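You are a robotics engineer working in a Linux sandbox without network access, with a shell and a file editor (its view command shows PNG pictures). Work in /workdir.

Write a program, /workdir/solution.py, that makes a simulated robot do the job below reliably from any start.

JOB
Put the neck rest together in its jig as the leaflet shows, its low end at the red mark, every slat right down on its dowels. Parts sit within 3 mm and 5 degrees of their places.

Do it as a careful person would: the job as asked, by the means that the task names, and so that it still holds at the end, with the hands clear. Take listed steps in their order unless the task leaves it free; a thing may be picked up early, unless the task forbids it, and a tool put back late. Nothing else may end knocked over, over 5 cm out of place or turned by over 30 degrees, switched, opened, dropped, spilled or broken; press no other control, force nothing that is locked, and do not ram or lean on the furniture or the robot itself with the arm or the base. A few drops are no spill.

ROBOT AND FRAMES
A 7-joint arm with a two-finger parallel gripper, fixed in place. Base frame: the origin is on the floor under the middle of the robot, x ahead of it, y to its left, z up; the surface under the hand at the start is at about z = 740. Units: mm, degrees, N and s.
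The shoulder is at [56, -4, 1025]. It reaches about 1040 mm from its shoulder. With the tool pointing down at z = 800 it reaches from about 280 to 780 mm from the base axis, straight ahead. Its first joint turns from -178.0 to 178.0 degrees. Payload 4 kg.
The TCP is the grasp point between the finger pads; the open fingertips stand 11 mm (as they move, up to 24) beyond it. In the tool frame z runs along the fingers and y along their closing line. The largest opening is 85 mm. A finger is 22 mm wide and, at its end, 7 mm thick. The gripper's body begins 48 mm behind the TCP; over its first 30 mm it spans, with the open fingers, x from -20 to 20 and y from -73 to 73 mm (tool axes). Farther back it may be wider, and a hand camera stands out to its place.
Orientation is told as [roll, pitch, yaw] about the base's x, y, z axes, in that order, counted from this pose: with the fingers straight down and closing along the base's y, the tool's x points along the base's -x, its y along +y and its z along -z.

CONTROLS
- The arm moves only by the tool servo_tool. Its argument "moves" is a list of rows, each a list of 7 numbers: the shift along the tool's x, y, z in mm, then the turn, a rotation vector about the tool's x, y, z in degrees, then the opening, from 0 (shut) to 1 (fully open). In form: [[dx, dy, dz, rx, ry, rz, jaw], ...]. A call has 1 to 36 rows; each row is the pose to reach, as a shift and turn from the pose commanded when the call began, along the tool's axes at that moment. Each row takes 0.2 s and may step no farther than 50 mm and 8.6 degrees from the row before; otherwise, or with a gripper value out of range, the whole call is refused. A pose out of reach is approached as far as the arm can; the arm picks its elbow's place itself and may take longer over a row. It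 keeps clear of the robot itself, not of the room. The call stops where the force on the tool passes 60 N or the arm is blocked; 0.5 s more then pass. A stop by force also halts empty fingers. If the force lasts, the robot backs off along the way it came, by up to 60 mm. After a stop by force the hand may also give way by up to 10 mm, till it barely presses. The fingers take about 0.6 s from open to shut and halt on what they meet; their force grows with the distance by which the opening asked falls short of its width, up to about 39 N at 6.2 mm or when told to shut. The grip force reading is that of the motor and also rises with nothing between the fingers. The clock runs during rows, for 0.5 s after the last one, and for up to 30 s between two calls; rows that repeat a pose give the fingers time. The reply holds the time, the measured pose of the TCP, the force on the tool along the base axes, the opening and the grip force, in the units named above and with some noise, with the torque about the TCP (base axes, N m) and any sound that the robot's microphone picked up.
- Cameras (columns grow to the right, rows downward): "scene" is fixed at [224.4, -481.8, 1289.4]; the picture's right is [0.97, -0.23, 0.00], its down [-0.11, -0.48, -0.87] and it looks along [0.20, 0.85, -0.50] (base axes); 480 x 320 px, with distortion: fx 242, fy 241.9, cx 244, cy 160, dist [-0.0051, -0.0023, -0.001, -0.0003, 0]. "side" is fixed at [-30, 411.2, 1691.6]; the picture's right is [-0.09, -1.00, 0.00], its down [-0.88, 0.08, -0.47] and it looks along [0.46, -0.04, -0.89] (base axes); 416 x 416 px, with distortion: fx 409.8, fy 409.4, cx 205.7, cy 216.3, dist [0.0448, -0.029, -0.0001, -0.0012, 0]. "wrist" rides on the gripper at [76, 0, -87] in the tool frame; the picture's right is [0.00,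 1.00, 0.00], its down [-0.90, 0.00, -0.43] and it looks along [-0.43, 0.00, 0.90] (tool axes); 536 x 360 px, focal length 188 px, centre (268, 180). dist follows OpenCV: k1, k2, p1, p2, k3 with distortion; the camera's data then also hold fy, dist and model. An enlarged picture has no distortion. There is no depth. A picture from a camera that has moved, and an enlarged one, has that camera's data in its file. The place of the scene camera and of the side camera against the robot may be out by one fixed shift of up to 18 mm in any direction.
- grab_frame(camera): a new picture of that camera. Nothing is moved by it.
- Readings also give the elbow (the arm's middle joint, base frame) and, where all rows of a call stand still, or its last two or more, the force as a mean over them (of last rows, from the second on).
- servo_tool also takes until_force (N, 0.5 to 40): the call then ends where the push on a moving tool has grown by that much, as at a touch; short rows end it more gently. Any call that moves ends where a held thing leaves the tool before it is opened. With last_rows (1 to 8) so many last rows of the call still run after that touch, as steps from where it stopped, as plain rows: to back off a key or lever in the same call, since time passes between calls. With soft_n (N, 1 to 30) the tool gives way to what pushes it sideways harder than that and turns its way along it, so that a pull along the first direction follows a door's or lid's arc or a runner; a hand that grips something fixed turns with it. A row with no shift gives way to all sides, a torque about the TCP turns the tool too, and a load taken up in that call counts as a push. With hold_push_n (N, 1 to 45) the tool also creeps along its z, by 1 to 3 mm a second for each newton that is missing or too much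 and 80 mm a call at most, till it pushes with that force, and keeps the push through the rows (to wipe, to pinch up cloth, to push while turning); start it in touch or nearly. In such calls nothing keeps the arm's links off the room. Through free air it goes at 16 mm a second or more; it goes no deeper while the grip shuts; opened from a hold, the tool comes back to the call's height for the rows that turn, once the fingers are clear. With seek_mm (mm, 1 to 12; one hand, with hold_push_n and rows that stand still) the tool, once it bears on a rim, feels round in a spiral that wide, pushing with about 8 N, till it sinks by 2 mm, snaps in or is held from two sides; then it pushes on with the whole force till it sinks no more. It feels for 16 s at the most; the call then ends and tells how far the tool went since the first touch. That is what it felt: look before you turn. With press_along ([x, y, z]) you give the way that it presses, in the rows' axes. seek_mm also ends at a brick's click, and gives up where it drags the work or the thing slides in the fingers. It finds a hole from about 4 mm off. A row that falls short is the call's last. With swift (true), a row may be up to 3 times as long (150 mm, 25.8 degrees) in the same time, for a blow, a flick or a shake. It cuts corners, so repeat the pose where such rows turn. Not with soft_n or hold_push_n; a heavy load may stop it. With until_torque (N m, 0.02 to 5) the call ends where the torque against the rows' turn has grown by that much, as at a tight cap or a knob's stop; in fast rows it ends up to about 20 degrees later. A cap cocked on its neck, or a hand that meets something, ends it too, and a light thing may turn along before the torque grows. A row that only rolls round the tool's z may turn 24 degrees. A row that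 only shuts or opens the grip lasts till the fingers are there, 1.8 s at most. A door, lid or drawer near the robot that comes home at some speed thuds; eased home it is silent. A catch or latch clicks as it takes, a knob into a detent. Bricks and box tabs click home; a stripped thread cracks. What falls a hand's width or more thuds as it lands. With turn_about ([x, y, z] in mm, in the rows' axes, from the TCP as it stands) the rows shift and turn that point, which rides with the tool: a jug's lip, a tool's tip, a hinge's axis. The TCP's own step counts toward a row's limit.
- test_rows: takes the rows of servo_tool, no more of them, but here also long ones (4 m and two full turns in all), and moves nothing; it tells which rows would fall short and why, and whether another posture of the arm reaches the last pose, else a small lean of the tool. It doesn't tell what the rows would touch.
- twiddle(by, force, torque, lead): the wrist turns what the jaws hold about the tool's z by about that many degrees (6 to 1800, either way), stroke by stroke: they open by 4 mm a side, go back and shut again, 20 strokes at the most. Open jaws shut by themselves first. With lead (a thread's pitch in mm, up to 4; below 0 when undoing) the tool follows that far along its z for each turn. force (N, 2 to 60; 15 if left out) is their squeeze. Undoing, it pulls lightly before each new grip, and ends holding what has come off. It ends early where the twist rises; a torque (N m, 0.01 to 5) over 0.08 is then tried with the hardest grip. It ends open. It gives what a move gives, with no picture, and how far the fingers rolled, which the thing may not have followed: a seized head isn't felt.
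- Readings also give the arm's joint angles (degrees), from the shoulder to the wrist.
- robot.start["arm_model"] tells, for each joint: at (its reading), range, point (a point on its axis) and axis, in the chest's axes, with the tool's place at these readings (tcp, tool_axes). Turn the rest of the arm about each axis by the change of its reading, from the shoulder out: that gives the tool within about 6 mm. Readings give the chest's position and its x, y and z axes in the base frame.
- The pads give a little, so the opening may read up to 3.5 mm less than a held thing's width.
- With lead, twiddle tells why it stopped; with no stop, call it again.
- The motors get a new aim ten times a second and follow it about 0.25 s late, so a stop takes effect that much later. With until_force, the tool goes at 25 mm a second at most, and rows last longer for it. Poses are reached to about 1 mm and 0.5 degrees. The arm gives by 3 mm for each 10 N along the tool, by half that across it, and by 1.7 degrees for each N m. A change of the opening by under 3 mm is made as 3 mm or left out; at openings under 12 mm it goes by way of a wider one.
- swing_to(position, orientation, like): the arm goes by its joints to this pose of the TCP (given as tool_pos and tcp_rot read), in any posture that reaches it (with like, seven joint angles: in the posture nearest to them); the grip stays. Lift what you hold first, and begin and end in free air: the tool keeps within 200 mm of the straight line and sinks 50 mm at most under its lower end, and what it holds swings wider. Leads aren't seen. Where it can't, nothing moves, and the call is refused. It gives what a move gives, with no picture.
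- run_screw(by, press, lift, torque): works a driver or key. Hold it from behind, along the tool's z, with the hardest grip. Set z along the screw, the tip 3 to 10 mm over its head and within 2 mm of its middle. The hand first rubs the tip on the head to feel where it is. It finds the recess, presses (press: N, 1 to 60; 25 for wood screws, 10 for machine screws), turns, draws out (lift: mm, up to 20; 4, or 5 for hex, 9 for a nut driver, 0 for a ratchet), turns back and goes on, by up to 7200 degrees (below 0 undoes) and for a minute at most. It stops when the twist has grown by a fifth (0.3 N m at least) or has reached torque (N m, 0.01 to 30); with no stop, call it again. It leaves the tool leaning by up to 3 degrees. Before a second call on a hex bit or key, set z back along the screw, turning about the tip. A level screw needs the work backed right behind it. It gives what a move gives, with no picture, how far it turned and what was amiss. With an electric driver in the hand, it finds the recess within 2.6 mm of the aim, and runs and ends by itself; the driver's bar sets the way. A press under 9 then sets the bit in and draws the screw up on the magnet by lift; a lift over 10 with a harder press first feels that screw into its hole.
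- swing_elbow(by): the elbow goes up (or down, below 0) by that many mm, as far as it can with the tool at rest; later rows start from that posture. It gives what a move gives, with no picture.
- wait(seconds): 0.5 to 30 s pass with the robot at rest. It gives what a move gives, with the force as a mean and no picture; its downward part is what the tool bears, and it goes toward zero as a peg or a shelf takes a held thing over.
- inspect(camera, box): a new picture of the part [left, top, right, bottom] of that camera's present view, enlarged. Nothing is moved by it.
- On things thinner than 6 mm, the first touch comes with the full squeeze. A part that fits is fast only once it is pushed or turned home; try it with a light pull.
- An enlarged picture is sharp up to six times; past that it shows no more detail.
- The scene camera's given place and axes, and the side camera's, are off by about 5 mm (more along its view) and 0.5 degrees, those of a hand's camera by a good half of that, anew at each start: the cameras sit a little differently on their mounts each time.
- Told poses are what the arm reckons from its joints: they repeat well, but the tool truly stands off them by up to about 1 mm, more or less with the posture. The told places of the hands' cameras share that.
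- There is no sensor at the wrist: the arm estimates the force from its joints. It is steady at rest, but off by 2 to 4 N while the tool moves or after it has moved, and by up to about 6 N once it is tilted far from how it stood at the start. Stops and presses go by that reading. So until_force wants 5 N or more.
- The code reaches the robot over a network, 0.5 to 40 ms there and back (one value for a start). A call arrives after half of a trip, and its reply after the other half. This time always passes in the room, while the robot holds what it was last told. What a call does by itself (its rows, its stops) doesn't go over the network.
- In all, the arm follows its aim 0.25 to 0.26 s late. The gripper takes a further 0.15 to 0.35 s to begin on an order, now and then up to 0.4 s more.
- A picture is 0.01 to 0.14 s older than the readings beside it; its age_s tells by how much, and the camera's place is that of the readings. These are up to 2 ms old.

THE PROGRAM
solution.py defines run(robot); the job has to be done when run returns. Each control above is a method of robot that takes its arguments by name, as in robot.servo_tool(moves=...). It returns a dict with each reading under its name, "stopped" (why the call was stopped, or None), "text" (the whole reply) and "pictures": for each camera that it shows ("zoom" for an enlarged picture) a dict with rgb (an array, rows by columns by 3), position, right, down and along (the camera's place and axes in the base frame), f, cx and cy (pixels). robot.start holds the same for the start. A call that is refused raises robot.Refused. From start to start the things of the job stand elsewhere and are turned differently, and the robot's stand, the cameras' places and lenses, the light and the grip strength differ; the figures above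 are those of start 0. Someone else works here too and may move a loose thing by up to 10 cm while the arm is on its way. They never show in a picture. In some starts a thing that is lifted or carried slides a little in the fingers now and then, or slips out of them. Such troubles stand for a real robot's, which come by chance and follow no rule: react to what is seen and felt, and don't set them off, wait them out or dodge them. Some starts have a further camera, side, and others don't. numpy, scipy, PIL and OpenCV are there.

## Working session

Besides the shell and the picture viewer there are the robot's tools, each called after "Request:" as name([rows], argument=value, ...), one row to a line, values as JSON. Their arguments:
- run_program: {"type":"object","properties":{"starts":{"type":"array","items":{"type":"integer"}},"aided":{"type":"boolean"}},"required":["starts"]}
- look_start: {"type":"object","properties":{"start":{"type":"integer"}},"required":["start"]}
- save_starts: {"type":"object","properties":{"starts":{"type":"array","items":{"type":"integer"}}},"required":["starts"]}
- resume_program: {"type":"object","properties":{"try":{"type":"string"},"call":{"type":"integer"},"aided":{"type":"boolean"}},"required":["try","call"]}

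Start 0 reads:
time: 0.0
tool_pos: [417.6, 75.2, 1087.0]
tcp_rot: [0.1, -0.1, 0.0]
contact_force: [0.0, 0.0, 0.0]
moment: [0.0, 0.0, 0.0]
gripper_width: 85.2
grasp_force: 0.1
joint angles: [-43.5, 23.1, -79.3, 89.5, 22.7, 86.1, 143.5]
elbow: [169.0, -116.9, 1414.0]
chest position: [-0.0, -0.1, 1024.9]
chest axes: [[1.0, 0.0002, 0.0], [-0.0002, 1.0, 0.0], [0.0, 0.0, 1.0]]
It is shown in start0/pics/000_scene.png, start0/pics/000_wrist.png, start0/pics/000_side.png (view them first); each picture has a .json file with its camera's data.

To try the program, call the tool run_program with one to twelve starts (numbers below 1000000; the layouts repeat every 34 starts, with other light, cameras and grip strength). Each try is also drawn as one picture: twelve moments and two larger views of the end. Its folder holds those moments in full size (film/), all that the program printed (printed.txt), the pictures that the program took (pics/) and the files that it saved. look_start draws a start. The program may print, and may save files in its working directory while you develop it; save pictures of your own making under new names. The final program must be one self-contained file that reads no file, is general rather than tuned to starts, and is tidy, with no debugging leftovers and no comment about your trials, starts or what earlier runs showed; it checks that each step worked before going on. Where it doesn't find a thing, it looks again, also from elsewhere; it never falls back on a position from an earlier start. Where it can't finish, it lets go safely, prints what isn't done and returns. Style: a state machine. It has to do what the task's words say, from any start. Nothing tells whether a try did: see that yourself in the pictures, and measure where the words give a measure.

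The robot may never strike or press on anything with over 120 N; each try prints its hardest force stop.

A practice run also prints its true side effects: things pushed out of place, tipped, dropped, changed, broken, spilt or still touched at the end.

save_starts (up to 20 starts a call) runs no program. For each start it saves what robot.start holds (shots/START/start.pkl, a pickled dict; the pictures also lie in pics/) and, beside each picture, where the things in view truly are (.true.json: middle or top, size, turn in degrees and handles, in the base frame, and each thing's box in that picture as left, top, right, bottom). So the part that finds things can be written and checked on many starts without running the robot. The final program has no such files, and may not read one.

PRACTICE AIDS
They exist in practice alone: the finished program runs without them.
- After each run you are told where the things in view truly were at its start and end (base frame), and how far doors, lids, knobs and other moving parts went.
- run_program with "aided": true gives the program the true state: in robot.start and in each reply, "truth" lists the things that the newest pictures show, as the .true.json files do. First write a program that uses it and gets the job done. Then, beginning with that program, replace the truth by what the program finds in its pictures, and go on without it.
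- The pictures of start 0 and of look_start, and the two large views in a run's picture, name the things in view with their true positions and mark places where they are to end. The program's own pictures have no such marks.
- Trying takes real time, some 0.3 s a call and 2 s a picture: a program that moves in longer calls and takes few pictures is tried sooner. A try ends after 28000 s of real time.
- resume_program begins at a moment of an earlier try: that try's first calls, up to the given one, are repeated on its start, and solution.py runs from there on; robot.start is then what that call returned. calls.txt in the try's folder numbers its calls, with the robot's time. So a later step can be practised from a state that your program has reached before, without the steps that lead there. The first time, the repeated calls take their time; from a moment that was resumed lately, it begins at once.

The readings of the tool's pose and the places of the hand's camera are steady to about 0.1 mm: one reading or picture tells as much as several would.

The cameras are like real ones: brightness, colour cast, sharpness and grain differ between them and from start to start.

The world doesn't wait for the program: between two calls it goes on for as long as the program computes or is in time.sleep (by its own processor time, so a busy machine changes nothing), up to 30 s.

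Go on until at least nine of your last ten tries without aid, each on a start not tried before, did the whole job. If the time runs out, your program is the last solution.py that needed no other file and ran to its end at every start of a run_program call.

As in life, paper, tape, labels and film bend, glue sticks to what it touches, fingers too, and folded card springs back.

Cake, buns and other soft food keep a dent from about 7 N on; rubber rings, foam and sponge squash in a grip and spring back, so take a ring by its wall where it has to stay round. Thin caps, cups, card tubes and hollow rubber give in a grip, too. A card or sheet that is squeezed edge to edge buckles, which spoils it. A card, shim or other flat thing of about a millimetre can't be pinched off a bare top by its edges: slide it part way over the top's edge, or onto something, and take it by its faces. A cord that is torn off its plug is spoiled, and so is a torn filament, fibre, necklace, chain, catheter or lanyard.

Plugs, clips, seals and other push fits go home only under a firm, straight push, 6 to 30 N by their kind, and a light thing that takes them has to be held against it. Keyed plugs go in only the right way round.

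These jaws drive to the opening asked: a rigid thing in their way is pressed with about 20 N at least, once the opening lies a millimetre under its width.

```bash
cd /workdir; ls -laR . | head -50; cat start0/pics/*.json; nproc; free -g; python3 -c "import cv2, scipy, numpy; print(cv2.__version__, scipy.__version__, numpy.__version__)"
```

```text
.:
total 16
drwxr-xr-x  4 agent agent 4096 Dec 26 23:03 .
drwxr-xr-x 22 root  root  4096 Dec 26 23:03 ..
drwxr-xr-x  2 agent agent 4096 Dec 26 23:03 pics
drwxr-xr-x  3 agent agent 4096 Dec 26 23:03 start0

./pics:
total 8
drwxr-xr-x 2 agent agent 4096 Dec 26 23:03 .
drwxr-xr-x 4 agent agent 4096 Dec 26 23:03 ..

./start0:
total 12
drwxr-xr-x 3 agent agent 4096 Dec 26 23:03 .
drwxr-xr-x 4 agent agent 4096 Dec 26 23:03 ..
drwxr-xr-x 2 agent agent 4096 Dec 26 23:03 pics

./start0/pics:
total 816
drwxr-xr-x 2 agent agent   4096 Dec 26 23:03 .
drwxr-xr-x 3 agent agent   4096 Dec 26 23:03 ..
-rw-r--r-- 1 agent agent    276 Jan  1  1970 000_scene.json
-rw-r--r-- 1 agent agent 242477 Jan  1  1970 000_scene.png
-rw-r--r-- 1 agent agent    275 Jan  1  1970 000_side.json
-rw-r--r-- 1 agent agent 254465 Jan  1  1970 000_side.png
-rw-r--r-- 1 agent agent    190 Jan  1  1970 000_wrist.json
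-rw-r--r-- 1 agent agent 308029 Jan  1  1970 000_wrist.png
{"position": [224.4, -481.8, 1289.4], "right": [0.9729, -0.2313, 0.0], "down": [-0.1146, -0.482, -0.8687], "along": [0.2009, 0.8451, -0.4954], "f": 242.0, "cx": 244.0, "cy": 160.0, "fy": 241.9, "dist": [-0.0051, -0.0023, -0.001, -0.0003, 0], "model": "radial", "age_s": 0.096}{"position": [-30.0, 411.2, 1691.6], "right": [-0.0854, -0.9963, 0.0], "down": [-0.8818, 0.0756, -0.4656], "along": [0.4639, -0.0398, -0.885], "f": 409.8, "cx": 205.7, "cy": 216.3, "fy": 409.4, "dist": [0.0448, -0.029, -0.0001, -0.0012, 0], "model": "radial", "age_s": 0.103}{"position": [340.8, 74.7, 1173.8], "right": [0.0005, 1.0, 0.0027], "down": [0.9014, -0.0017, 0.4328], "along": [0.4328, 0.0022, -0.9014], "f": 188.4, "cx": 268.0, "cy": 180.0, "age_s": 0.1}2
               total        used        free      shared  buff/cache   available
Mem:               3           0           3           0           0           3
Swap:              0           0           0
4.12.0 1.16.1 2.3.5
```

View /workdir/start0/pics/000_scene.png

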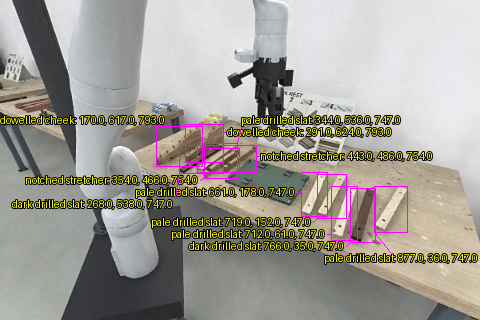

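View /workdir/start0/pics/000_wrist.png

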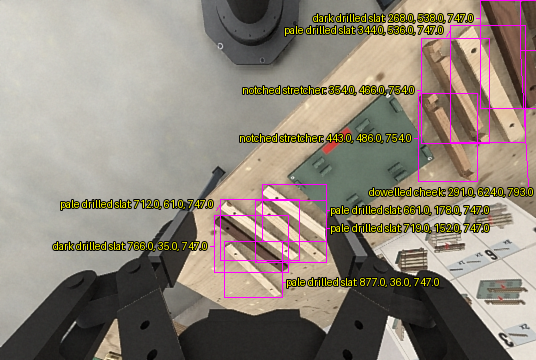

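View /workdir/start0/pics/000_side.png

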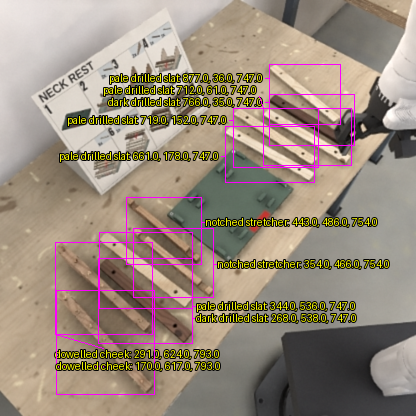

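Request:
save_starts(starts=[0,1,2,3,4,5,6,7,8,9,10,11,12,13,14,15,16,17,18,19])

```text
shots/0: start.pkl, pics/000_scene.true.json, pics/000_wrist.true.json, pics/000_side.true.json
shots/1: start.pkl, pics/000_scene.true.json, pics/000_wrist.true.json, pics/000_side.true.json
shots/2: start.pkl, pics/000_scene.true.json, pics/000_wrist.true.json, pics/000_side.true.json
shots/3: start.pkl, pics/000_scene.true.json, pics/000_wrist.true.json, pics/000_side.true.json
shots/4: start.pkl, pics/000_scene.true.json, pics/000_wrist.true.json, pics/000_side.true.json
shots/5: start.pkl, pics/000_scene.true.json, pics/000_wrist.true.json, pics/000_side.true.json
shots/6: start.pkl, pics/000_scene.true.json, pics/000_wrist.true.json, pics/000_side.true.json
shots/7: start.pkl, pics/000_scene.true.json, pics/000_wrist.true.json, pics/000_side.true.json
shots/8: start.pkl, pics/000_scene.true.json, pics/000_wrist.true.json, pics/000_side.true.json
shots/9: start.pkl, pics/000_scene.true.json, pics/000_wrist.true.json, pics/000_side.true.json
shots/10: start.pkl, pics/000_scene.true.json, pics/000_wrist.true.json, pics/000_side.true.json
shots/11: start.pkl, pics/000_scene.true.json, pics/000_wrist.true.json, pics/000_side.true.json
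shots/12: start.pkl, pics/000_scene.true.json, pics/000_wrist.true.json, pics/000_side.true.json
shots/13: start.pkl, pics/000_scene.true.json, pics/000_wrist.true.json, pics/000_side.true.json
shots/14: start.pkl, pics/000_scene.true.json, pics/000_wrist.true.json, pics/000_side.true.json
shots/15: start.pkl, pics/000_scene.true.json, pics/000_wrist.true.json, pics/000_side.true.json
shots/16: start.pkl, pics/000_scene.true.json, pics/000_wrist.true.json, pics/000_side.true.json
shots/17: start.pkl, pics/000_scene.true.json, pics/000_wrist.true.json, pics/000_side.true.json
shots/18: start.pkl, pics/000_scene.true.json, pics/000_wrist.true.json, pics/000_side.true.json
shots/19: start.pkl, pics/000_scene.true.json, pics/000_wrist.true.json, pics/000_side.true.json
```

Request:
save_starts(starts=[20,21,22,23,24,25,26,27,28,29,30,31,32,33])

```text
shots/20: start.pkl, pics/000_scene.true.json, pics/000_wrist.true.json, pics/000_side.true.json
shots/21: start.pkl, pics/000_scene.true.json, pics/000_wrist.true.json, pics/000_side.true.json
shots/22: start.pkl, pics/000_scene.true.json, pics/000_wrist.true.json, pics/000_side.true.json
shots/23: start.pkl, pics/000_scene.true.json, pics/000_wrist.true.json, pics/000_side.true.json
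shots/24: start.pkl, pics/000_scene.true.json, pics/000_wrist.true.json, pics/000_side.true.json
shots/25: start.pkl, pics/000_scene.true.json, pics/000_wrist.true.json, pics/000_side.true.json
shots/26: start.pkl, pics/000_scene.true.json, pics/000_wrist.true.json, pics/000_side.true.json
shots/27: start.pkl, pics/000_scene.true.json, pics/000_wrist.true.json, pics/000_side.true.json
shots/28: start.pkl, pics/000_scene.true.json, pics/000_wrist.true.json, pics/000_side.true.json
shots/29: start.pkl, pics/000_scene.true.json, pics/000_wrist.true.json, pics/000_side.true.json
shots/30: start.pkl, pics/000_scene.true.json, pics/000_wrist.true.json, pics/000_side.true.json
shots/31: start.pkl, pics/000_scene.true.json, pics/000_wrist.true.json, pics/000_side.true.json
shots/32: start.pkl, pics/000_scene.true.json, pics/000_wrist.true.json, pics/000_side.true.json
shots/33: start.pkl, pics/000_scene.true.json, pics/000_wrist.true.json, pics/000_side.true.json
```

```bash
cd /workdir; ls -R shots/0; cat shots/0/pics/000_side.true.json; python3 -c "
import pickle
s=pickle.load(open('shots/0/start.pkl','rb'))
for k,v in s.items():
    if k=='pictures':
        for c,p in v.items(): print(c,{a:(b if a!='rgb' else b.shape) for a,b in p.items()})
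    else: print(k,v)
"
```

```text
shots/0:
pics
start.pkl

shots/0/pics:
000_scene.json
000_scene.png
000_scene.true.json
000_side.json
000_side.png
000_side.true.json
000_wrist.json
000_wrist.png
000_wrist.true.json
{"time_s": 0.0, "things": [{"name": "notched stretcher", "centre": [443.0, 486.0, 754.0], "size": [250.0, 16.0, 28.0], "yaw": -137.0, "tilt": 0, "foot_top_z": [740.0, 768.0], "box": [126, 197, 201, 264]}, {"name": "notched stretcher", "centre": [354.0, 466.0, 754.0], "size": [250.0, 16.0, 28.0], "yaw": 45.0, "tilt": 0, "foot_top_z": [740.0, 768.0], "box": [133, 228, 213, 297]}, {"name": "dowelled cheek", "centre": [291.0, 624.0, 793.0], "size": [20.0, 271.0, 106.0], "yaw": -45.0, "tilt": 0, "foot_top_z": [740.0, 846.0], "box": [55, 242, 152, 334]}, {"name": "dowelled cheek", "centre": [170.0, 617.0, 793.0], "size": [20.0, 271.0, 106.0], "yaw": -49.0, "tilt": 0, "foot_top_z": [740.0, 846.0], "box": [56, 290, 154, 394]}, {"name": "pale drilled slat", "centre": [661.0, 178.0, 747.0], "size": [280.0, 29.0, 15.0], "yaw": 49.0, "tilt": 0, "foot_top_z": [740.0, 755.0], "box": [225, 126, 314, 182]}, {"name": "dark drilled slat", "centre": [766.0, 35.0, 747.0], "size": [280.0, 29.0, 15.0], "yaw": 44.0, "tilt": 0, "foot_top_z": [740.0, 755.0], "box": [269, 94, 354, 145]}, {"name": "pale drilled slat", "centre": [719.0, 152.0, 747.0], "size": [280.0, 29.0, 15.0], "yaw": 44.0, "tilt": 0, "foot_top_z": [740.0, 755.0], "box": [233, 108, 318, 167]}, {"name": "pale drilled slat", "centre": [712.0, 61.0, 747.0], "size": [280.0, 29.0, 15.0], "yaw": 46.0, "tilt": 0, "foot_top_z": [740.0, 755.0], "box": [263, 108, 351, 165]}, {"name": "pale drilled slat", "centre": [344.0, 536.0, 747.0], "size": [280.0, 29.0, 15.0], "yaw": -133.0, "tilt": 0, "foot_top_z": [740.0, 755.0], "box":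 [99, 232, 192, 308]}, {"name": "dark drilled slat", "centre": [268.0, 538.0, 747.0], "size": [280.0, 29.0, 15.0], "yaw": 45.0, "tilt": 0, "foot_top_z": [740.0, 755.0], "box": [98, 258, 192, 343]}, {"name": "pale drilled slat", "centre": [877.0, 36.0, 747.0], "size": [280.0, 29.0, 15.0], "yaw": 34.0, "tilt": 0, "foot_top_z": [740.0, 755.0], "box": [269, 64, 340, 124]}]}stopped None
text time: 0.0
tool_pos: [417.6, 75.2, 1087.0]
tcp_rot: [0.1, -0.1, 0.0]
contact_force: [0.0, 0.0, 0.0]
moment: [0.0, 0.0, 0.0]
gripper_width: 85.2
grasp_force: 0.1
joint angles: [-43.5, 23.1, -79.3, 89.5, 22.7, 86.1, 143.5]
elbow: [169.0, -116.9, 1414.0]
chest position: [-0.0, -0.1, 1024.9]
chest axes: [[1.0, 0.0002, 0.0], [-0.0002, 1.0, 0.0], [0.0, 0.0, 1.0]]
time 0.0
tool_pos [417.6, 75.2, 1087.0]
tcp_rot [0.1, -0.1, 0.0]
contact_force [0.0, 0.0, 0.0]
moment [0.0, 0.0, 0.0]
gripper_width 85.2
grasp_force 0.1
joint angles [-43.5, 23.1, -79.3, 89.5, 22.7, 86.1, 143.5]
elbow [169.0, -116.9, 1414.0]
chest position [-0.0, -0.1, 1024.9]
chest axes [[1.0, 0.0002, 0.0], [-0.0002, 1.0, 0.0], [0.0, 0.0, 1.0]]
scene {'position': array([ 224.4, -481.8, 1289.4]), 'right': array([ 0.9729, -0.2313,  0.    ]), 'down': array([-0.1146, -0.482 , -0.8687]), 'along': array([ 0.2009,  0.8451, -0.4954]), 'f': 242.0, 'cx': 244.0, 'cy': 160.0, 'fy': 241.9, 'dist': array([-0.0051, -0.0023, -0.001 , -0.0003,  0.    ]), 'model': 'radial', 'age_s': 0.096, 'rgb': (320, 480, 3)}
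wrist {'position': array([ 340.8,   74.7, 1173.8]), 'right': array([5.0e-04, 1.0e+00, 2.7e-03]), 'down': array([ 0.9014, -0.0017,  0.4328]), 'along': array([ 0.4328,  0.0022, -0.9014]), 'f': 188.4, 'cx': 268.0, 'cy': 180.0, 'age_s': 0.1, 'rgb': (360, 536, 3)}
side {'position': array([ -30. ,  411.2, 1691.6]), 'right': array([-0.0854, -0.9963,  0.    ]), 'down': array([-0.8818,  0.0756, -0.4656]), 'along': array([ 0.4639, -0.0398, -0.885 ]), 'f': 409.8, 'cx': 205.7, 'cy': 216.3, 'fy': 409.4, 'dist': array([ 0.0448, -0.029 , -0.0001, -0.0012,  0.    ]), 'model': 'radial', 'age_s': 0.103, 'rgb': (416, 416, 3)}
arm_model {'at': [-43.47, 23.13, -79.31, 89.49, 22.71, 86.12, 143.51], 'range': [[-175.0, 175.0], [-126.0, 126.0], [-175.0, 175.0], [2.0, 145.0], [-175.0, 175.0], [-117.0, 117.0], [-175.0, 175.0]], 'point': [[60.0, 0.0, -128.4], [56.3, -3.9, 0.0], [111.9, -65.4, 193.5], [168.5, -117.4, 389.4], [332.3, 11.1, 378.4], [417.2, 74.1, 371.6], [417.5, 74.7, 204.1]], 'axis': [[0.0, 0.0, 1.0], [0.6879, 0.7258, 0.0], [-0.2851, 0.2702, -0.9196], [-0.5283, 0.7562, 0.386], [-0.8023, -0.5934, 0.0646], [-0.5946, 0.804, 0.0008], [-0.002, -0.0025, 1.0]], 'slides': [False, False, False, False, False, False, False], 'tcp': [417.7, 75.0, 62.1], 'tool_axes': [[-1.0, 0.0, -0.002], [0.0, 1.0, 0.0025], [0.002, 0.0025, -1.0]]}
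```

```bash
cd /workdir; mkdir -p view; cat > mont.py <<'E'
import cv2, numpy as np, sys
def mont(files, cols, out, scale=1.0):
    ims=[cv2.imread(f) if isinstance(f,str) else f for f in files]
    h=max(i.shape[0] for i in ims); w=max(i.shape[1] for i in ims)
    rows=(len(ims)+cols-1)//cols
    M=np.zeros((rows*h,cols*w,3),np.uint8)
    for k,i in enumerate(ims):
        M[k//cols*h:k//cols*h+i.shape[0],k%cols*w:k%cols*w+i.shape[1]]=i
    if scale!=1: M=cv2.resize(M,None,fx=scale,fy=scale,interpolation=cv2.INTER_CUBIC if scale>1 else cv2.INTER_AREA)
    cv2.imwrite(out,M)
if __name__=='__main__':
    mont(sys.argv[4:],int(sys.argv[2]),sys.argv[1],float(sys.argv[3]))
E
python3 mont.py view/a.png 3 1 shots/{0..11}/pics/000_wrist.png
python3 mont.py view/b.png 1 3 shots/0/pics/000_side.png
python3 - <<'E'
import json,pickle,glob
for s in range(34):
    st=pickle.load(open(f'shots/{s}/start.pkl','rb'))
    th={}
    for f in glob.glob(f'shots/{s}/pics/*.true.json'):
        for t in json.load(open(f))['things']: th[(t['name'],tuple(t['centre']))]=t
    print('==',s,st['tool_pos'],st['tcp_rot'],list(st['pictures']),st['joint angles'],st['chest position'])
    if s<8:
      for t in th.values(): print('   ',t['name'],t['centre'],t['size'],t['yaw'],t['tilt'],t['foot_top_z'])
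    else:
      print('    ',sorted(set((t['name'],tuple(t['size'])) for t in th.values())),len(th), sum(t['name'].startswith('dark') for t in th.values()))
E
```

```text
== 0 [417.6, 75.2, 1087.0] [0.1, -0.1, 0.0] ['scene', 'wrist', 'side'] [-43.5, 23.1, -79.3, 89.5, 22.7, 86.1, 143.5] [-0.0, -0.1, 1024.9]
    notched stretcher [443.0, 486.0, 754.0] [250.0, 16.0, 28.0] -137.0 0 [740.0, 768.0]
    notched stretcher [354.0, 466.0, 754.0] [250.0, 16.0, 28.0] 45.0 0 [740.0, 768.0]
    dowelled cheek [291.0, 624.0, 793.0] [20.0, 271.0, 106.0] -45.0 0 [740.0, 846.0]
    dowelled cheek [170.0, 617.0, 793.0] [20.0, 271.0, 106.0] -49.0 0 [740.0, 846.0]
    pale drilled slat [661.0, 178.0, 747.0] [280.0, 29.0, 15.0] 49.0 0 [740.0, 755.0]
    dark drilled slat [766.0, 35.0, 747.0] [280.0, 29.0, 15.0] 44.0 0 [740.0, 755.0]
    pale drilled slat [719.0, 152.0, 747.0] [280.0, 29.0, 15.0] 44.0 0 [740.0, 755.0]
    pale drilled slat [712.0, 61.0, 747.0] [280.0, 29.0, 15.0] 46.0 0 [740.0, 755.0]
    pale drilled slat [344.0, 536.0, 747.0] [280.0, 29.0, 15.0] -133.0 0 [740.0, 755.0]
    dark drilled slat [268.0, 538.0, 747.0] [280.0, 29.0, 15.0] 45.0 0 [740.0, 755.0]
    pale drilled slat [877.0, 36.0, 747.0] [280.0, 29.0, 15.0] 34.0 0 [740.0, 755.0]
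== 1 [389.5, 287.7, 1042.9] [0.0, 0.0, -0.1] ['scene', 'wrist', 'side'] [34.8, 18.6, -8.6, 84.8, 2.8, 76.8, 136.3] [-0.1, -0.1, 1024.8]
    notched stretcher [475.0, 372.0, 754.0] [250.0, 16.0, 28.0] 1.0 0 [740.0, 768.0]
    notched stretcher [552.0, 406.0, 754.0] [250.0, 16.0, 28.0] 0.0 0 [740.0, 768.0]
    dowelled cheek [493.0, 592.0, 793.0] [20.0, 271.0, 106.0] -94.0 0 [740.0, 846.0]
    dowelled cheek [597.0, 666.0, 793.0] [20.0, 271.0, 106.0] -92.0 0 [740.0, 846.0]
    pale drilled slat [516.0, 18.0, 747.0] [280.0, 29.0, 15.0] -4.0 0 [740.0, 755.0]
    dark drilled slat [520.0, -167.0, 747.0] [280.0, 29.0, 15.0] 0.0 0 [740.0, 755.0]
    pale drilled slat [553.0, -45.0, 747.0] [280.0, 29.0, 15.0] 2.0 0 [740.0, 755.0]
    pale drilled slat [480.0, -105.0, 747.0] [280.0, 29.0, 15.0] 2.0 0 [740.0, 755.0]
    pale drilled slat [509.0, 486.0, 747.0] [280.0, 29.0, 15.0] 0.0 0 [740.0, 755.0]
    dark drilled slat [520.0, 541.0, 747.0] [280.0, 29.0, 15.0] 0.0 0 [740.0, 755.0]
    pale drilled slat [650.0, -272.0, 747.0] [280.0, 29.0, 15.0] 21.0 0 [740.0, 755.0]
== 2 [98.6, 449.2, 1003.4] [0.0, 0.0, 0.0] ['scene', 'wrist', 'side'] [82.3, 21.6, -3.7, 87.7, 1.5, 70.8, 93.7] [-0.1, 0.1, 1024.8]
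    notched stretcher [296.0, 485.0, 754.0] [250.0, 16.0, 28.0] 50.0 0 [740.0, 768.0]
    notched stretcher [241.0, 494.0, 754.0] [250.0, 16.0, 28.0] 45.0 0 [740.0, 768.0]
    dowelled cheek [136.0, 617.0, 793.0] [20.0, 271.0, 106.0] -44.0 0 [740.0, 846.0]
    dowelled cheek [69.0, 679.0, 793.0] [20.0, 271.0, 106.0] -61.0 0 [740.0, 846.0]
    pale drilled slat [510.0, 182.0, 747.0] [280.0, 29.0, 15.0] 36.0 0 [740.0, 755.0]
    dark drilled slat [705.0, 108.0, 747.0] [280.0, 29.0, 15.0] 37.0 0 [740.0, 755.0]
    pale drilled slat [579.0, 156.0, 747.0] [280.0, 29.0, 15.0] 45.0 0 [740.0, 755.0]
    pale drilled slat [589.0, 94.0, 747.0] [280.0, 29.0, 15.0] 43.0 0 [740.0, 755.0]
    pale drilled slat [259.0, 588.0, 747.0] [280.0, 29.0, 15.0] 50.0 0 [740.0, 755.0]
    dark drilled slat [168.0, 585.0, 747.0] [280.0, 29.0, 15.0] 45.0 0 [740.0, 755.0]
    pale drilled slat [719.0, -7.0, 747.0] [280.0, 29.0, 15.0] -124.0 0 [740.0, 755.0]
== 3 [450.9, 164.4, 1027.1] [0.1, -0.1, 0.0] ['scene', 'wrist', 'side'] [-9.4, 23.2, -46.6, 88.7, 17.2, 75.5, 140.8] [0.2, 0.0, 1024.8]
    notched stretcher [355.0, 459.0, 754.0] [250.0, 16.0, 28.0] 41.0 0 [740.0, 768.0]
    notched stretcher [289.0, 469.0, 754.0] [250.0, 16.0, 28.0] -136.0 0 [740.0, 768.0]
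    dowelled cheek [179.0, 590.0, 793.0] [20.0, 271.0, 106.0] -46.0 0 [740.0, 846.0]
    dowelled cheek [192.0, 734.0, 793.0] [20.0, 271.0, 106.0] -51.0 0 [740.0, 846.0]
    pale drilled slat [615.0, 207.0, 747.0] [280.0, 29.0, 15.0] -133.0 0 [740.0, 755.0]
    dark drilled slat [758.0, 67.0, 747.0] [280.0, 29.0, 15.0] -130.0 0 [740.0, 755.0]
    pale drilled slat [640.0, 157.0, 747.0] [280.0, 29.0, 15.0] 45.0 0 [740.0, 755.0]
    pale drilled slat [748.0, 185.0, 747.0] [280.0, 29.0, 15.0] 41.0 0 [740.0, 755.0]
    pale drilled slat [260.0, 528.0, 747.0] [280.0, 29.0, 15.0] 47.0 0 [740.0, 755.0]
    dark drilled slat [233.0, 574.0, 747.0] [280.0, 29.0, 15.0] 45.0 0 [740.0, 755.0]
    pale drilled slat [835.0, 25.0, 747.0] [280.0, 29.0, 15.0] 46.0 0 [740.0, 755.0]
== 4 [438.3, 101.0, 1080.5] [0.0, -0.1, 0.0] ['scene', 'wrist', 'side'] [-32.3, 23.8, -69.9, 86.2, 22.4, 85.4, 142.2] [-0.1, -0.1, 1024.8]
    notched stretcher [321.0, 511.0, 754.0] [250.0, 16.0, 28.0] 41.0 0 [740.0, 768.0]
    notched stretcher [293.0, 559.0, 754.0] [250.0, 16.0, 28.0] 49.0 0 [740.0, 768.0]
    dowelled cheek [183.0, 668.0, 793.0] [20.0, 271.0, 106.0] -41.0 0 [740.0, 846.0]
    dowelled cheek [153.0, 744.0, 793.0] [20.0, 271.0, 106.0] -40.0 0 [740.0, 846.0]
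    pale drilled slat [630.0, 279.0, 747.0] [280.0, 29.0, 15.0] 44.0 0 [740.0, 755.0]
    dark drilled slat [715.0, 142.0, 747.0] [280.0, 29.0, 15.0] 43.0 0 [740.0, 755.0]
    pale drilled slat [628.0, 198.0, 747.0] [280.0, 29.0, 15.0] 47.0 0 [740.0, 755.0]
    pale drilled slat [623.0, 121.0, 747.0] [280.0, 29.0, 15.0] 44.0 0 [740.0, 755.0]
    pale drilled slat [312.0, 649.0, 747.0] [280.0, 29.0, 15.0] 43.0 0 [740.0, 755.0]
    dark drilled slat [197.0, 609.0, 747.0] [280.0, 29.0, 15.0] 45.0 0 [740.0, 755.0]
    pale drilled slat [796.0, 72.0, 747.0] [280.0, 29.0, 15.0] 30.0 0 [740.0, 755.0]
== 5 [459.9, 3.6, 1056.8] [0.0, 0.0, -0.1] ['scene', 'wrist', 'side'] [-48.1, 43.6, -95.7, 88.3, 43.6, 95.1, 135.0] [-0.1, -0.1, 1024.8]
    notched stretcher [430.0, 16.0, 754.0] [250.0, 16.0, 28.0] 0.0 0 [740.0, 768.0]
    notched stretcher [435.0, 69.0, 754.0] [250.0, 16.0, 28.0] -1.0 0 [740.0, 768.0]
    dowelled cheek [425.0, 240.0, 793.0] [20.0, 271.0, 106.0] -88.0 0 [740.0, 846.0]
    dowelled cheek [461.0, 314.0, 793.0] [20.0, 271.0, 106.0] -84.0 0 [740.0, 846.0]
    pale drilled slat [429.0, -333.0, 747.0] [280.0, 29.0, 15.0] -4.0 0 [740.0, 755.0]
    dark drilled slat [437.0, -515.0, 747.0] [280.0, 29.0, 15.0] 178.0 0 [740.0, 755.0]
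    pale drilled slat [499.0, -406.0, 747.0] [280.0, 29.0, 15.0] 2.0 0 [740.0, 755.0]
    pale drilled slat [470.0, -458.0, 747.0] [280.0, 29.0, 15.0] 0.0 0 [740.0, 755.0]
    pale drilled slat [457.0, 128.0, 747.0] [280.0, 29.0, 15.0] -2.0 0 [740.0, 755.0]
    dark drilled slat [470.0, 191.0, 747.0] [280.0, 29.0, 15.0] 0.0 0 [740.0, 755.0]
    pale drilled slat [433.0, -628.0, 747.0] [280.0, 29.0, 15.0] 20.0 0 [740.0, 755.0]
    leaflet [812.0, -44.0, 873.0] [420.0, 193.0, 265.0] -88.0 0 [740.0, 1005.0]
== 6 [212.2, 408.0, 1051.8] [0.0, 0.0, 0.0] ['scene', 'wrist', 'side'] [69.5, 17.7, 0.2, 84.2, 0.0, 78.2, 110.7] [0.0, 0.1, 1024.7]
    notched stretcher [490.0, 522.0, 754.0] [250.0, 16.0, 28.0] 39.0 0 [740.0, 768.0]
    notched stretcher [389.0, 525.0, 754.0] [250.0, 16.0, 28.0] 45.0 0 [740.0, 768.0]
    dowelled cheek [255.0, 590.0, 793.0] [20.0, 271.0, 106.0] -46.0 0 [740.0, 846.0]
    dowelled cheek [284.0, 698.0, 793.0] [20.0, 271.0, 106.0] -40.0 0 [740.0, 846.0]
    pale drilled slat [657.0, 192.0, 747.0] [280.0, 29.0, 15.0] 50.0 0 [740.0, 755.0]
    dark drilled slat [824.0, 100.0, 747.0] [280.0, 29.0, 15.0] 43.0 0 [740.0, 755.0]
    pale drilled slat [729.0, 163.0, 747.0] [280.0, 29.0, 15.0] 47.0 0 [740.0, 755.0]
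    pale drilled slat [776.0, 132.0, 747.0] [280.0, 29.0, 15.0] 47.0 0 [740.0, 755.0]
    pale drilled slat [360.0, 560.0, 747.0] [280.0, 29.0, 15.0] 43.0 0 [740.0, 755.0]
    dark drilled slat [303.0, 573.0, 747.0] [280.0, 29.0, 15.0] 45.0 0 [740.0, 755.0]
    pale drilled slat [921.0, 59.0, 747.0] [280.0, 29.0, 15.0] -134.0 0 [740.0, 755.0]
== 7 [458.6, 291.0, 1061.6] [0.0, 0.0, 0.1] ['scene', 'wrist', 'side'] [31.4, 25.8, -7.7, 70.4, 3.4, 84.0, 141.4] [-0.1, 0.1, 1024.9]
    notched stretcher [469.0, 178.0, 754.0] [250.0, 16.0, 28.0] -6.0 0 [740.0, 768.0]
    notched stretcher [457.0, 223.0, 754.0] [250.0, 16.0, 28.0] 0.0 0 [740.0, 768.0]
    dowelled cheek [466.0, 402.0, 793.0] [20.0, 271.0, 106.0] -87.0 0 [740.0, 846.0]
    dowelled cheek [457.0, 468.0, 793.0] [20.0, 271.0, 106.0] -86.0 0 [740.0, 846.0]
    pale drilled slat [452.0, -199.0, 747.0] [280.0, 29.0, 15.0] -2.0 0 [740.0, 755.0]
    dark drilled slat [455.0, -363.0, 747.0] [280.0, 29.0, 15.0] -1.0 0 [740.0, 755.0]
    pale drilled slat [456.0, -262.0, 747.0] [280.0, 29.0, 15.0] 1.0 0 [740.0, 755.0]
    pale drilled slat [470.0, -308.0, 747.0] [280.0, 29.0, 15.0] 0.0 0 [740.0, 755.0]
    pale drilled slat [437.0, 269.0, 747.0] [280.0, 29.0, 15.0] -1.0 0 [740.0, 755.0]
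    dark drilled slat [446.0, 344.0, 747.0] [280.0, 29.0, 15.0] 3.0 0 [740.0, 755.0]
    pale drilled slat [503.0, -462.0, 747.0] [280.0, 29.0, 15.0] -19.0 0 [740.0, 755.0]
== 8 [377.4, -306.3, 1023.3] [0.0, 0.0, 0.0] ['scene', 'wrist', 'side'] [-41.8, 19.3, 3.3, 87.1, -1.2, 73.6, -134.7] [-0.0, 0.1, 1024.8]
     [('dark drilled slat', (280.0, 29.0, 15.0)), ('dowelled cheek', (20.0, 271.0, 106.0)), ('notched stretcher', (250.0, 16.0, 28.0)), ('pale drilled slat', (280.0, 29.0, 15.0))] 11 2
== 9 [355.0, 292.6, 1059.4] [0.0, 0.0, 0.0] ['scene', 'wrist', 'side'] [42.0, 14.9, -3.4, 86.6, 0.9, 78.5, 134.5] [-0.0, 0.1, 1024.9]
     [('dark drilled slat', (280.0, 29.0, 15.0)), ('dowelled cheek', (20.0, 271.0, 106.0)), ('notched stretcher', (250.0, 16.0, 28.0)), ('pale drilled slat', (280.0, 29.0, 15.0))] 11 2
== 10 [424.1, 177.5, 1041.9] [-0.1, 0.1, -0.3] ['scene', 'wrist', 'side'] [-1.1, 17.7, -36.4, 90.0, 10.7, 76.1, 143.1] [0.1, -0.1, 1024.6]
     [('dark drilled slat', (280.0, 29.0, 15.0)), ('dowelled cheek', (20.0, 271.0, 106.0)), ('notched stretcher', (250.0, 16.0, 28.0)), ('pale drilled slat', (280.0, 29.0, 15.0))] 11 2
== 11 [455.6, 61.6, 1053.5] [0.0, 0.0, 0.0] ['scene', 'wrist', 'side'] [-34.9, 24.2, -64.2, 88.8, 22.0, 80.8, 149.1] [0.1, -0.0, 1024.8]
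     [('dark drilled slat', (280.0, 29.0, 15.0)), ('dowelled cheek', (20.0, 271.0, 106.0)), ('notched stretcher', (250.0, 16.0, 28.0)), ('pale drilled slat', (280.0, 29.0, 15.0))] 11 2
== 12 [262.8, 451.4, 999.9] [0.0, 0.0, 0.0] ['scene', 'wrist', 'side'] [65.9, 27.4, 0.4, 79.1, -0.2, 73.6, 114.5] [0.1, -0.1, 1024.7]
     [('dark drilled slat', (280.0, 29.0, 15.0)), ('dowelled cheek', (20.0, 271.0, 106.0)), ('notched stretcher', (250.0, 16.0, 28.0)), ('pale drilled slat', (280.0, 29.0, 15.0))] 11 2
== 13 [335.0, 315.0, 1035.3] [0.0, 0.0, 0.0] ['scene', 'wrist', 'side'] [46.7, 16.0, -2.6, 89.7, 0.8, 74.3, 130.6] [0.1, 0.0, 1024.9]
     [('dark drilled slat', (280.0, 29.0, 15.0)), ('dowelled cheek', (20.0, 271.0, 106.0)), ('notched stretcher', (250.0, 16.0, 28.0)), ('pale drilled slat', (280.0, 29.0, 15.0))] 11 2
== 14 [499.5, -214.0, 1055.8] [0.0, 0.0, 0.0] ['scene', 'wrist', 'side'] [-5.6, 26.7, 34.1, 73.6, -14.7, 84.1, -141.6] [0.0, -0.1, 1024.7]
     [('dark drilled slat', (280.0, 29.0, 15.0)), ('dowelled cheek', (20.0, 271.0, 106.0)), ('leaflet', (420.0, 193.0, 265.0)), ('notched stretcher', (250.0, 16.0, 28.0)), ('pale drilled slat', (280.0, 29.0, 15.0))] 12 2
== 15 [288.0, -358.4, 985.3] [0.0, 0.0, 0.0] ['scene', 'wrist', 'side'] [-55.3, 19.0, 3.2, 95.0, -1.1, 66.0, -121.2] [-0.1, 0.1, 1024.6]
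     [('dark drilled slat', (280.0, 29.0, 15.0)), ('dowelled cheek', (20.0, 271.0, 106.0)), ('notched stretcher', (250.0, 16.0, 28.0)), ('pale drilled slat', (280.0, 29.0, 15.0))] 11 2
== 16 [507.1, 239.7, 1056.7] [0.0, -0.1, 0.0] ['scene', 'wrist', 'side'] [13.7, 29.9, -25.9, 67.6, 12.7, 85.2, 142.3] [-0.0, -0.0, 1024.8]
     [('dark drilled slat', (280.0, 29.0, 15.0)), ('dowelled cheek', (20.0, 271.0, 106.0)), ('leaflet', (420.0, 193.0, 265.0)), ('notched stretcher', (250.0, 16.0, 28.0)), ('pale drilled slat', (280.0, 29.0, 15.0))] 12 2
== 17 [303.1, 350.9, 1024.6] [0.1, 0.0, 0.0] ['scene', 'wrist', 'side'] [53.0, 17.5, -2.7, 89.5, 0.8, 72.9, 124.1] [-0.0, -0.2, 1024.9]
     [('dark drilled slat', (280.0, 29.0, 15.0)), ('dowelled cheek', (20.0, 271.0, 106.0)), ('notched stretcher', (250.0, 16.0, 28.0)), ('pale drilled slat', (280.0, 29.0, 15.0))] 11 2
== 18 [477.8, -258.7, 1063.5] [0.0, 0.0, 0.0] ['scene', 'wrist', 'side'] [-12.3, 26.7, 33.1, 71.7, -14.2, 85.5, -136.3] [0.1, 0.1, 1024.7]
     [('dark drilled slat', (280.0, 29.0, 15.0)), ('dowelled cheek', (20.0, 271.0, 106.0)), ('leaflet', (420.0, 193.0, 265.0)), ('notched stretcher', (250.0, 16.0, 28.0)), ('pale drilled slat', (280.0, 29.0, 15.0))] 12 2
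== 19 [153.6, 402.8, 1039.0] [0.0, -0.1, 0.1] ['scene', 'wrist', 'side'] [77.3, 15.1, 0.7, 90.1, -0.1, 74.8, 103.5] [0.0, 0.0, 1024.8]
     [('dark drilled slat', (280.0, 29.0, 15.0)), ('dowelled cheek', (20.0, 271.0, 106.0)), ('notched stretcher', (250.0, 16.0, 28.0)), ('pale drilled slat', (280.0, 29.0, 15.0))] 11 2
== 20 [347.8, 301.1, 1037.5] [0.2, -0.1, 0.0] ['scene', 'wrist', 'side'] [44.9, 15.5, -1.5, 89.9, 0.4, 74.4, 133.5] [-0.0, -0.0, 1025.0]
     [('dark drilled slat', (280.0, 29.0, 15.0)), ('dowelled cheek', (20.0, 271.0, 106.0)), ('leaflet', (420.0, 193.0, 265.0)), ('notched stretcher', (250.0, 16.0, 28.0)), ('pale drilled slat', (280.0, 29.0, 15.0))] 12 2
== 21 [309.5, 296.5, 1036.6] [0.0, -0.1, 0.0] ['scene', 'wrist', 'side'] [44.7, 12.0, -6.2, 94.8, 1.4, 73.2, 128.8] [0.1, 0.0, 1024.9]
     [('dark drilled slat', (280.0, 29.0, 15.0)), ('dowelled cheek', (20.0, 271.0, 106.0)), ('notched stretcher', (250.0, 16.0, 28.0)), ('pale drilled slat', (280.0, 29.0, 15.0))] 11 2
== 22 [445.4, 74.9, 1039.0] [-0.1, -0.1, 0.1] ['scene', 'wrist', 'side'] [-32.9, 22.7, -62.1, 92.4, 20.6, 77.3, 148.1] [0.1, -0.1, 1024.8]
     [('dark drilled slat', (280.0, 29.0, 15.0)), ('dowelled cheek', (20.0, 271.0, 106.0)), ('notched stretcher', (250.0, 16.0, 28.0)), ('pale drilled slat', (280.0, 29.0, 15.0))] 11 2
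== 23 [512.1, -4.6, 1018.6] [0.0, -0.1, -0.1] ['scene', 'wrist', 'side'] [-42.4, 49.0, -89.2, 84.1, 49.2, 93.2, 137.3] [0.1, 0.2, 1024.8]
     [('dark drilled slat', (280.0, 29.0, 15.0)), ('dowelled cheek', (20.0, 271.0, 106.0)), ('notched stretcher', (250.0, 16.0, 28.0)), ('pale drilled slat', (280.0, 29.0, 15.0))] 11 2
== 24 [376.7, 386.6, 984.3] [0.0, 0.0, 0.0] ['scene', 'wrist', 'side'] [55.1, 28.6, 7.4, 80.2, -3.7, 71.5, 132.6] [-0.2, -0.1, 1024.8]
     [('dark drilled slat', (280.0, 29.0, 15.0)), ('dowelled cheek', (20.0, 271.0, 106.0)), ('leaflet', (420.0, 193.0, 265.0)), ('notched stretcher', (250.0, 16.0, 28.0)), ('pale drilled slat', (280.0, 29.0, 15.0))] 12 2
== 25 [497.5, -218.9, 1058.4] [0.0, 0.0, -0.1] ['scene', 'wrist', 'side'] [-6.2, 26.7, 34.3, 73.0, -14.7, 84.6, -141.1] [0.2, 0.1, 1024.8]
     [('dark drilled slat', (280.0, 29.0, 15.0)), ('dowelled cheek', (20.0, 271.0, 106.0)), ('leaflet', (420.0, 193.0, 265.0)), ('notched stretcher', (250.0, 16.0, 28.0)), ('pale drilled slat', (280.0, 29.0, 15.0))] 12 2
== 26 [225.2, 436.3, 1034.4] [0.0, -0.1, 0.0] ['scene', 'wrist', 'side'] [69.3, 22.3, 0.2, 80.5, 0.0, 77.1, 110.9] [-0.1, 0.1, 1025.0]
     [('dark drilled slat', (280.0, 29.0, 15.0)), ('dowelled cheek', (20.0, 271.0, 106.0)), ('notched stretcher', (250.0, 16.0, 28.0)), ('pale drilled slat', (280.0, 29.0, 15.0))] 11 2
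== 27 [52.6, 448.1, 1021.8] [0.0, 0.0, 0.0] ['scene', 'wrist', 'side'] [90.5, 20.3, -0.4, 85.9, 0.2, 73.7, 89.1] [-0.2, 0.0, 1025.0]
     [('dark drilled slat', (280.0, 29.0, 15.0)), ('dowelled cheek', (20.0, 271.0, 106.0)), ('notched stretcher', (250.0, 16.0, 28.0)), ('pale drilled slat', (280.0, 29.0, 15.0))] 11 2
== 28 [375.7, 188.9, 1087.9] [-0.1, 0.0, 0.1] ['scene', 'wrist', 'side'] [-1.5, 10.8, -39.2, 89.3, 6.9, 82.3, 141.9] [-0.1, -0.0, 1024.7]
     [('dark drilled slat', (280.0, 29.0, 15.0)), ('dowelled cheek', (20.0, 271.0, 106.0)), ('notched stretcher', (250.0, 16.0, 28.0)), ('pale drilled slat', (280.0, 29.0, 15.0))] 11 2
== 29 [446.3, 109.9, 1045.8] [0.0, 0.0, 0.0] ['scene', 'wrist', 'side'] [-27.5, 24.7, -63.8, 89.7, 22.4, 79.7, 141.7] [0.3, 0.1, 1024.8]
     [('dark drilled slat', (280.0, 29.0, 15.0)), ('dowelled cheek', (20.0, 271.0, 106.0)), ('notched stretcher', (250.0, 16.0, 28.0)), ('pale drilled slat', (280.0, 29.0, 15.0))] 11 2
== 30 [219.7, 371.9, 989.3] [-0.1, 0.0, 0.1] ['scene', 'wrist', 'side'] [66.1, 16.4, -0.6, 98.0, 0.2, 65.7, 113.3] [0.1, 0.3, 1024.8]
     [('dark drilled slat', (280.0, 29.0, 15.0)), ('dowelled cheek', (20.0, 271.0, 106.0)), ('notched stretcher', (250.0, 16.0, 28.0)), ('pale drilled slat', (280.0, 29.0, 15.0))] 11 2
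== 31 [479.4, 256.1, 1017.3] [0.0, 0.0, 0.0] ['scene', 'wrist', 'side'] [15.6, 28.7, -26.0, 76.9, 12.5, 77.2, 138.5] [-0.0, 0.0, 1024.9]
     [('dark drilled slat', (280.0, 29.0, 15.0)), ('dowelled cheek', (20.0, 271.0, 106.0)), ('notched stretcher', (250.0, 16.0, 28.0)), ('pale drilled slat', (280.0, 29.0, 15.0))] 11 2
== 32 [269.9, 337.8, 1064.0] [0.0, 0.0, 0.0] ['scene', 'wrist', 'side'] [57.2, 12.3, -1.0, 89.1, 0.2, 78.5, 121.8] [-0.1, -0.0, 1024.8]
     [('dark drilled slat', (280.0, 29.0, 15.0)), ('dowelled cheek', (20.0, 271.0, 106.0)), ('notched stretcher', (250.0, 16.0, 28.0)), ('pale drilled slat', (280.0, 29.0, 15.0))] 11 2
== 33 [448.1, 237.5, 1041.7] [0.0, 0.0, 0.0] ['scene', 'wrist', 'side'] [13.0, 23.1, -27.7, 81.0, 10.8, 78.5, 139.0] [0.0, 0.1, 1024.8]
     [('dark drilled slat', (280.0, 29.0, 15.0)), ('dowelled cheek', (20.0, 271.0, 106.0)), ('notched stretcher', (250.0, 16.0, 28.0)), ('pale drilled slat', (280.0, 29.0, 15.0))] 11 2
```

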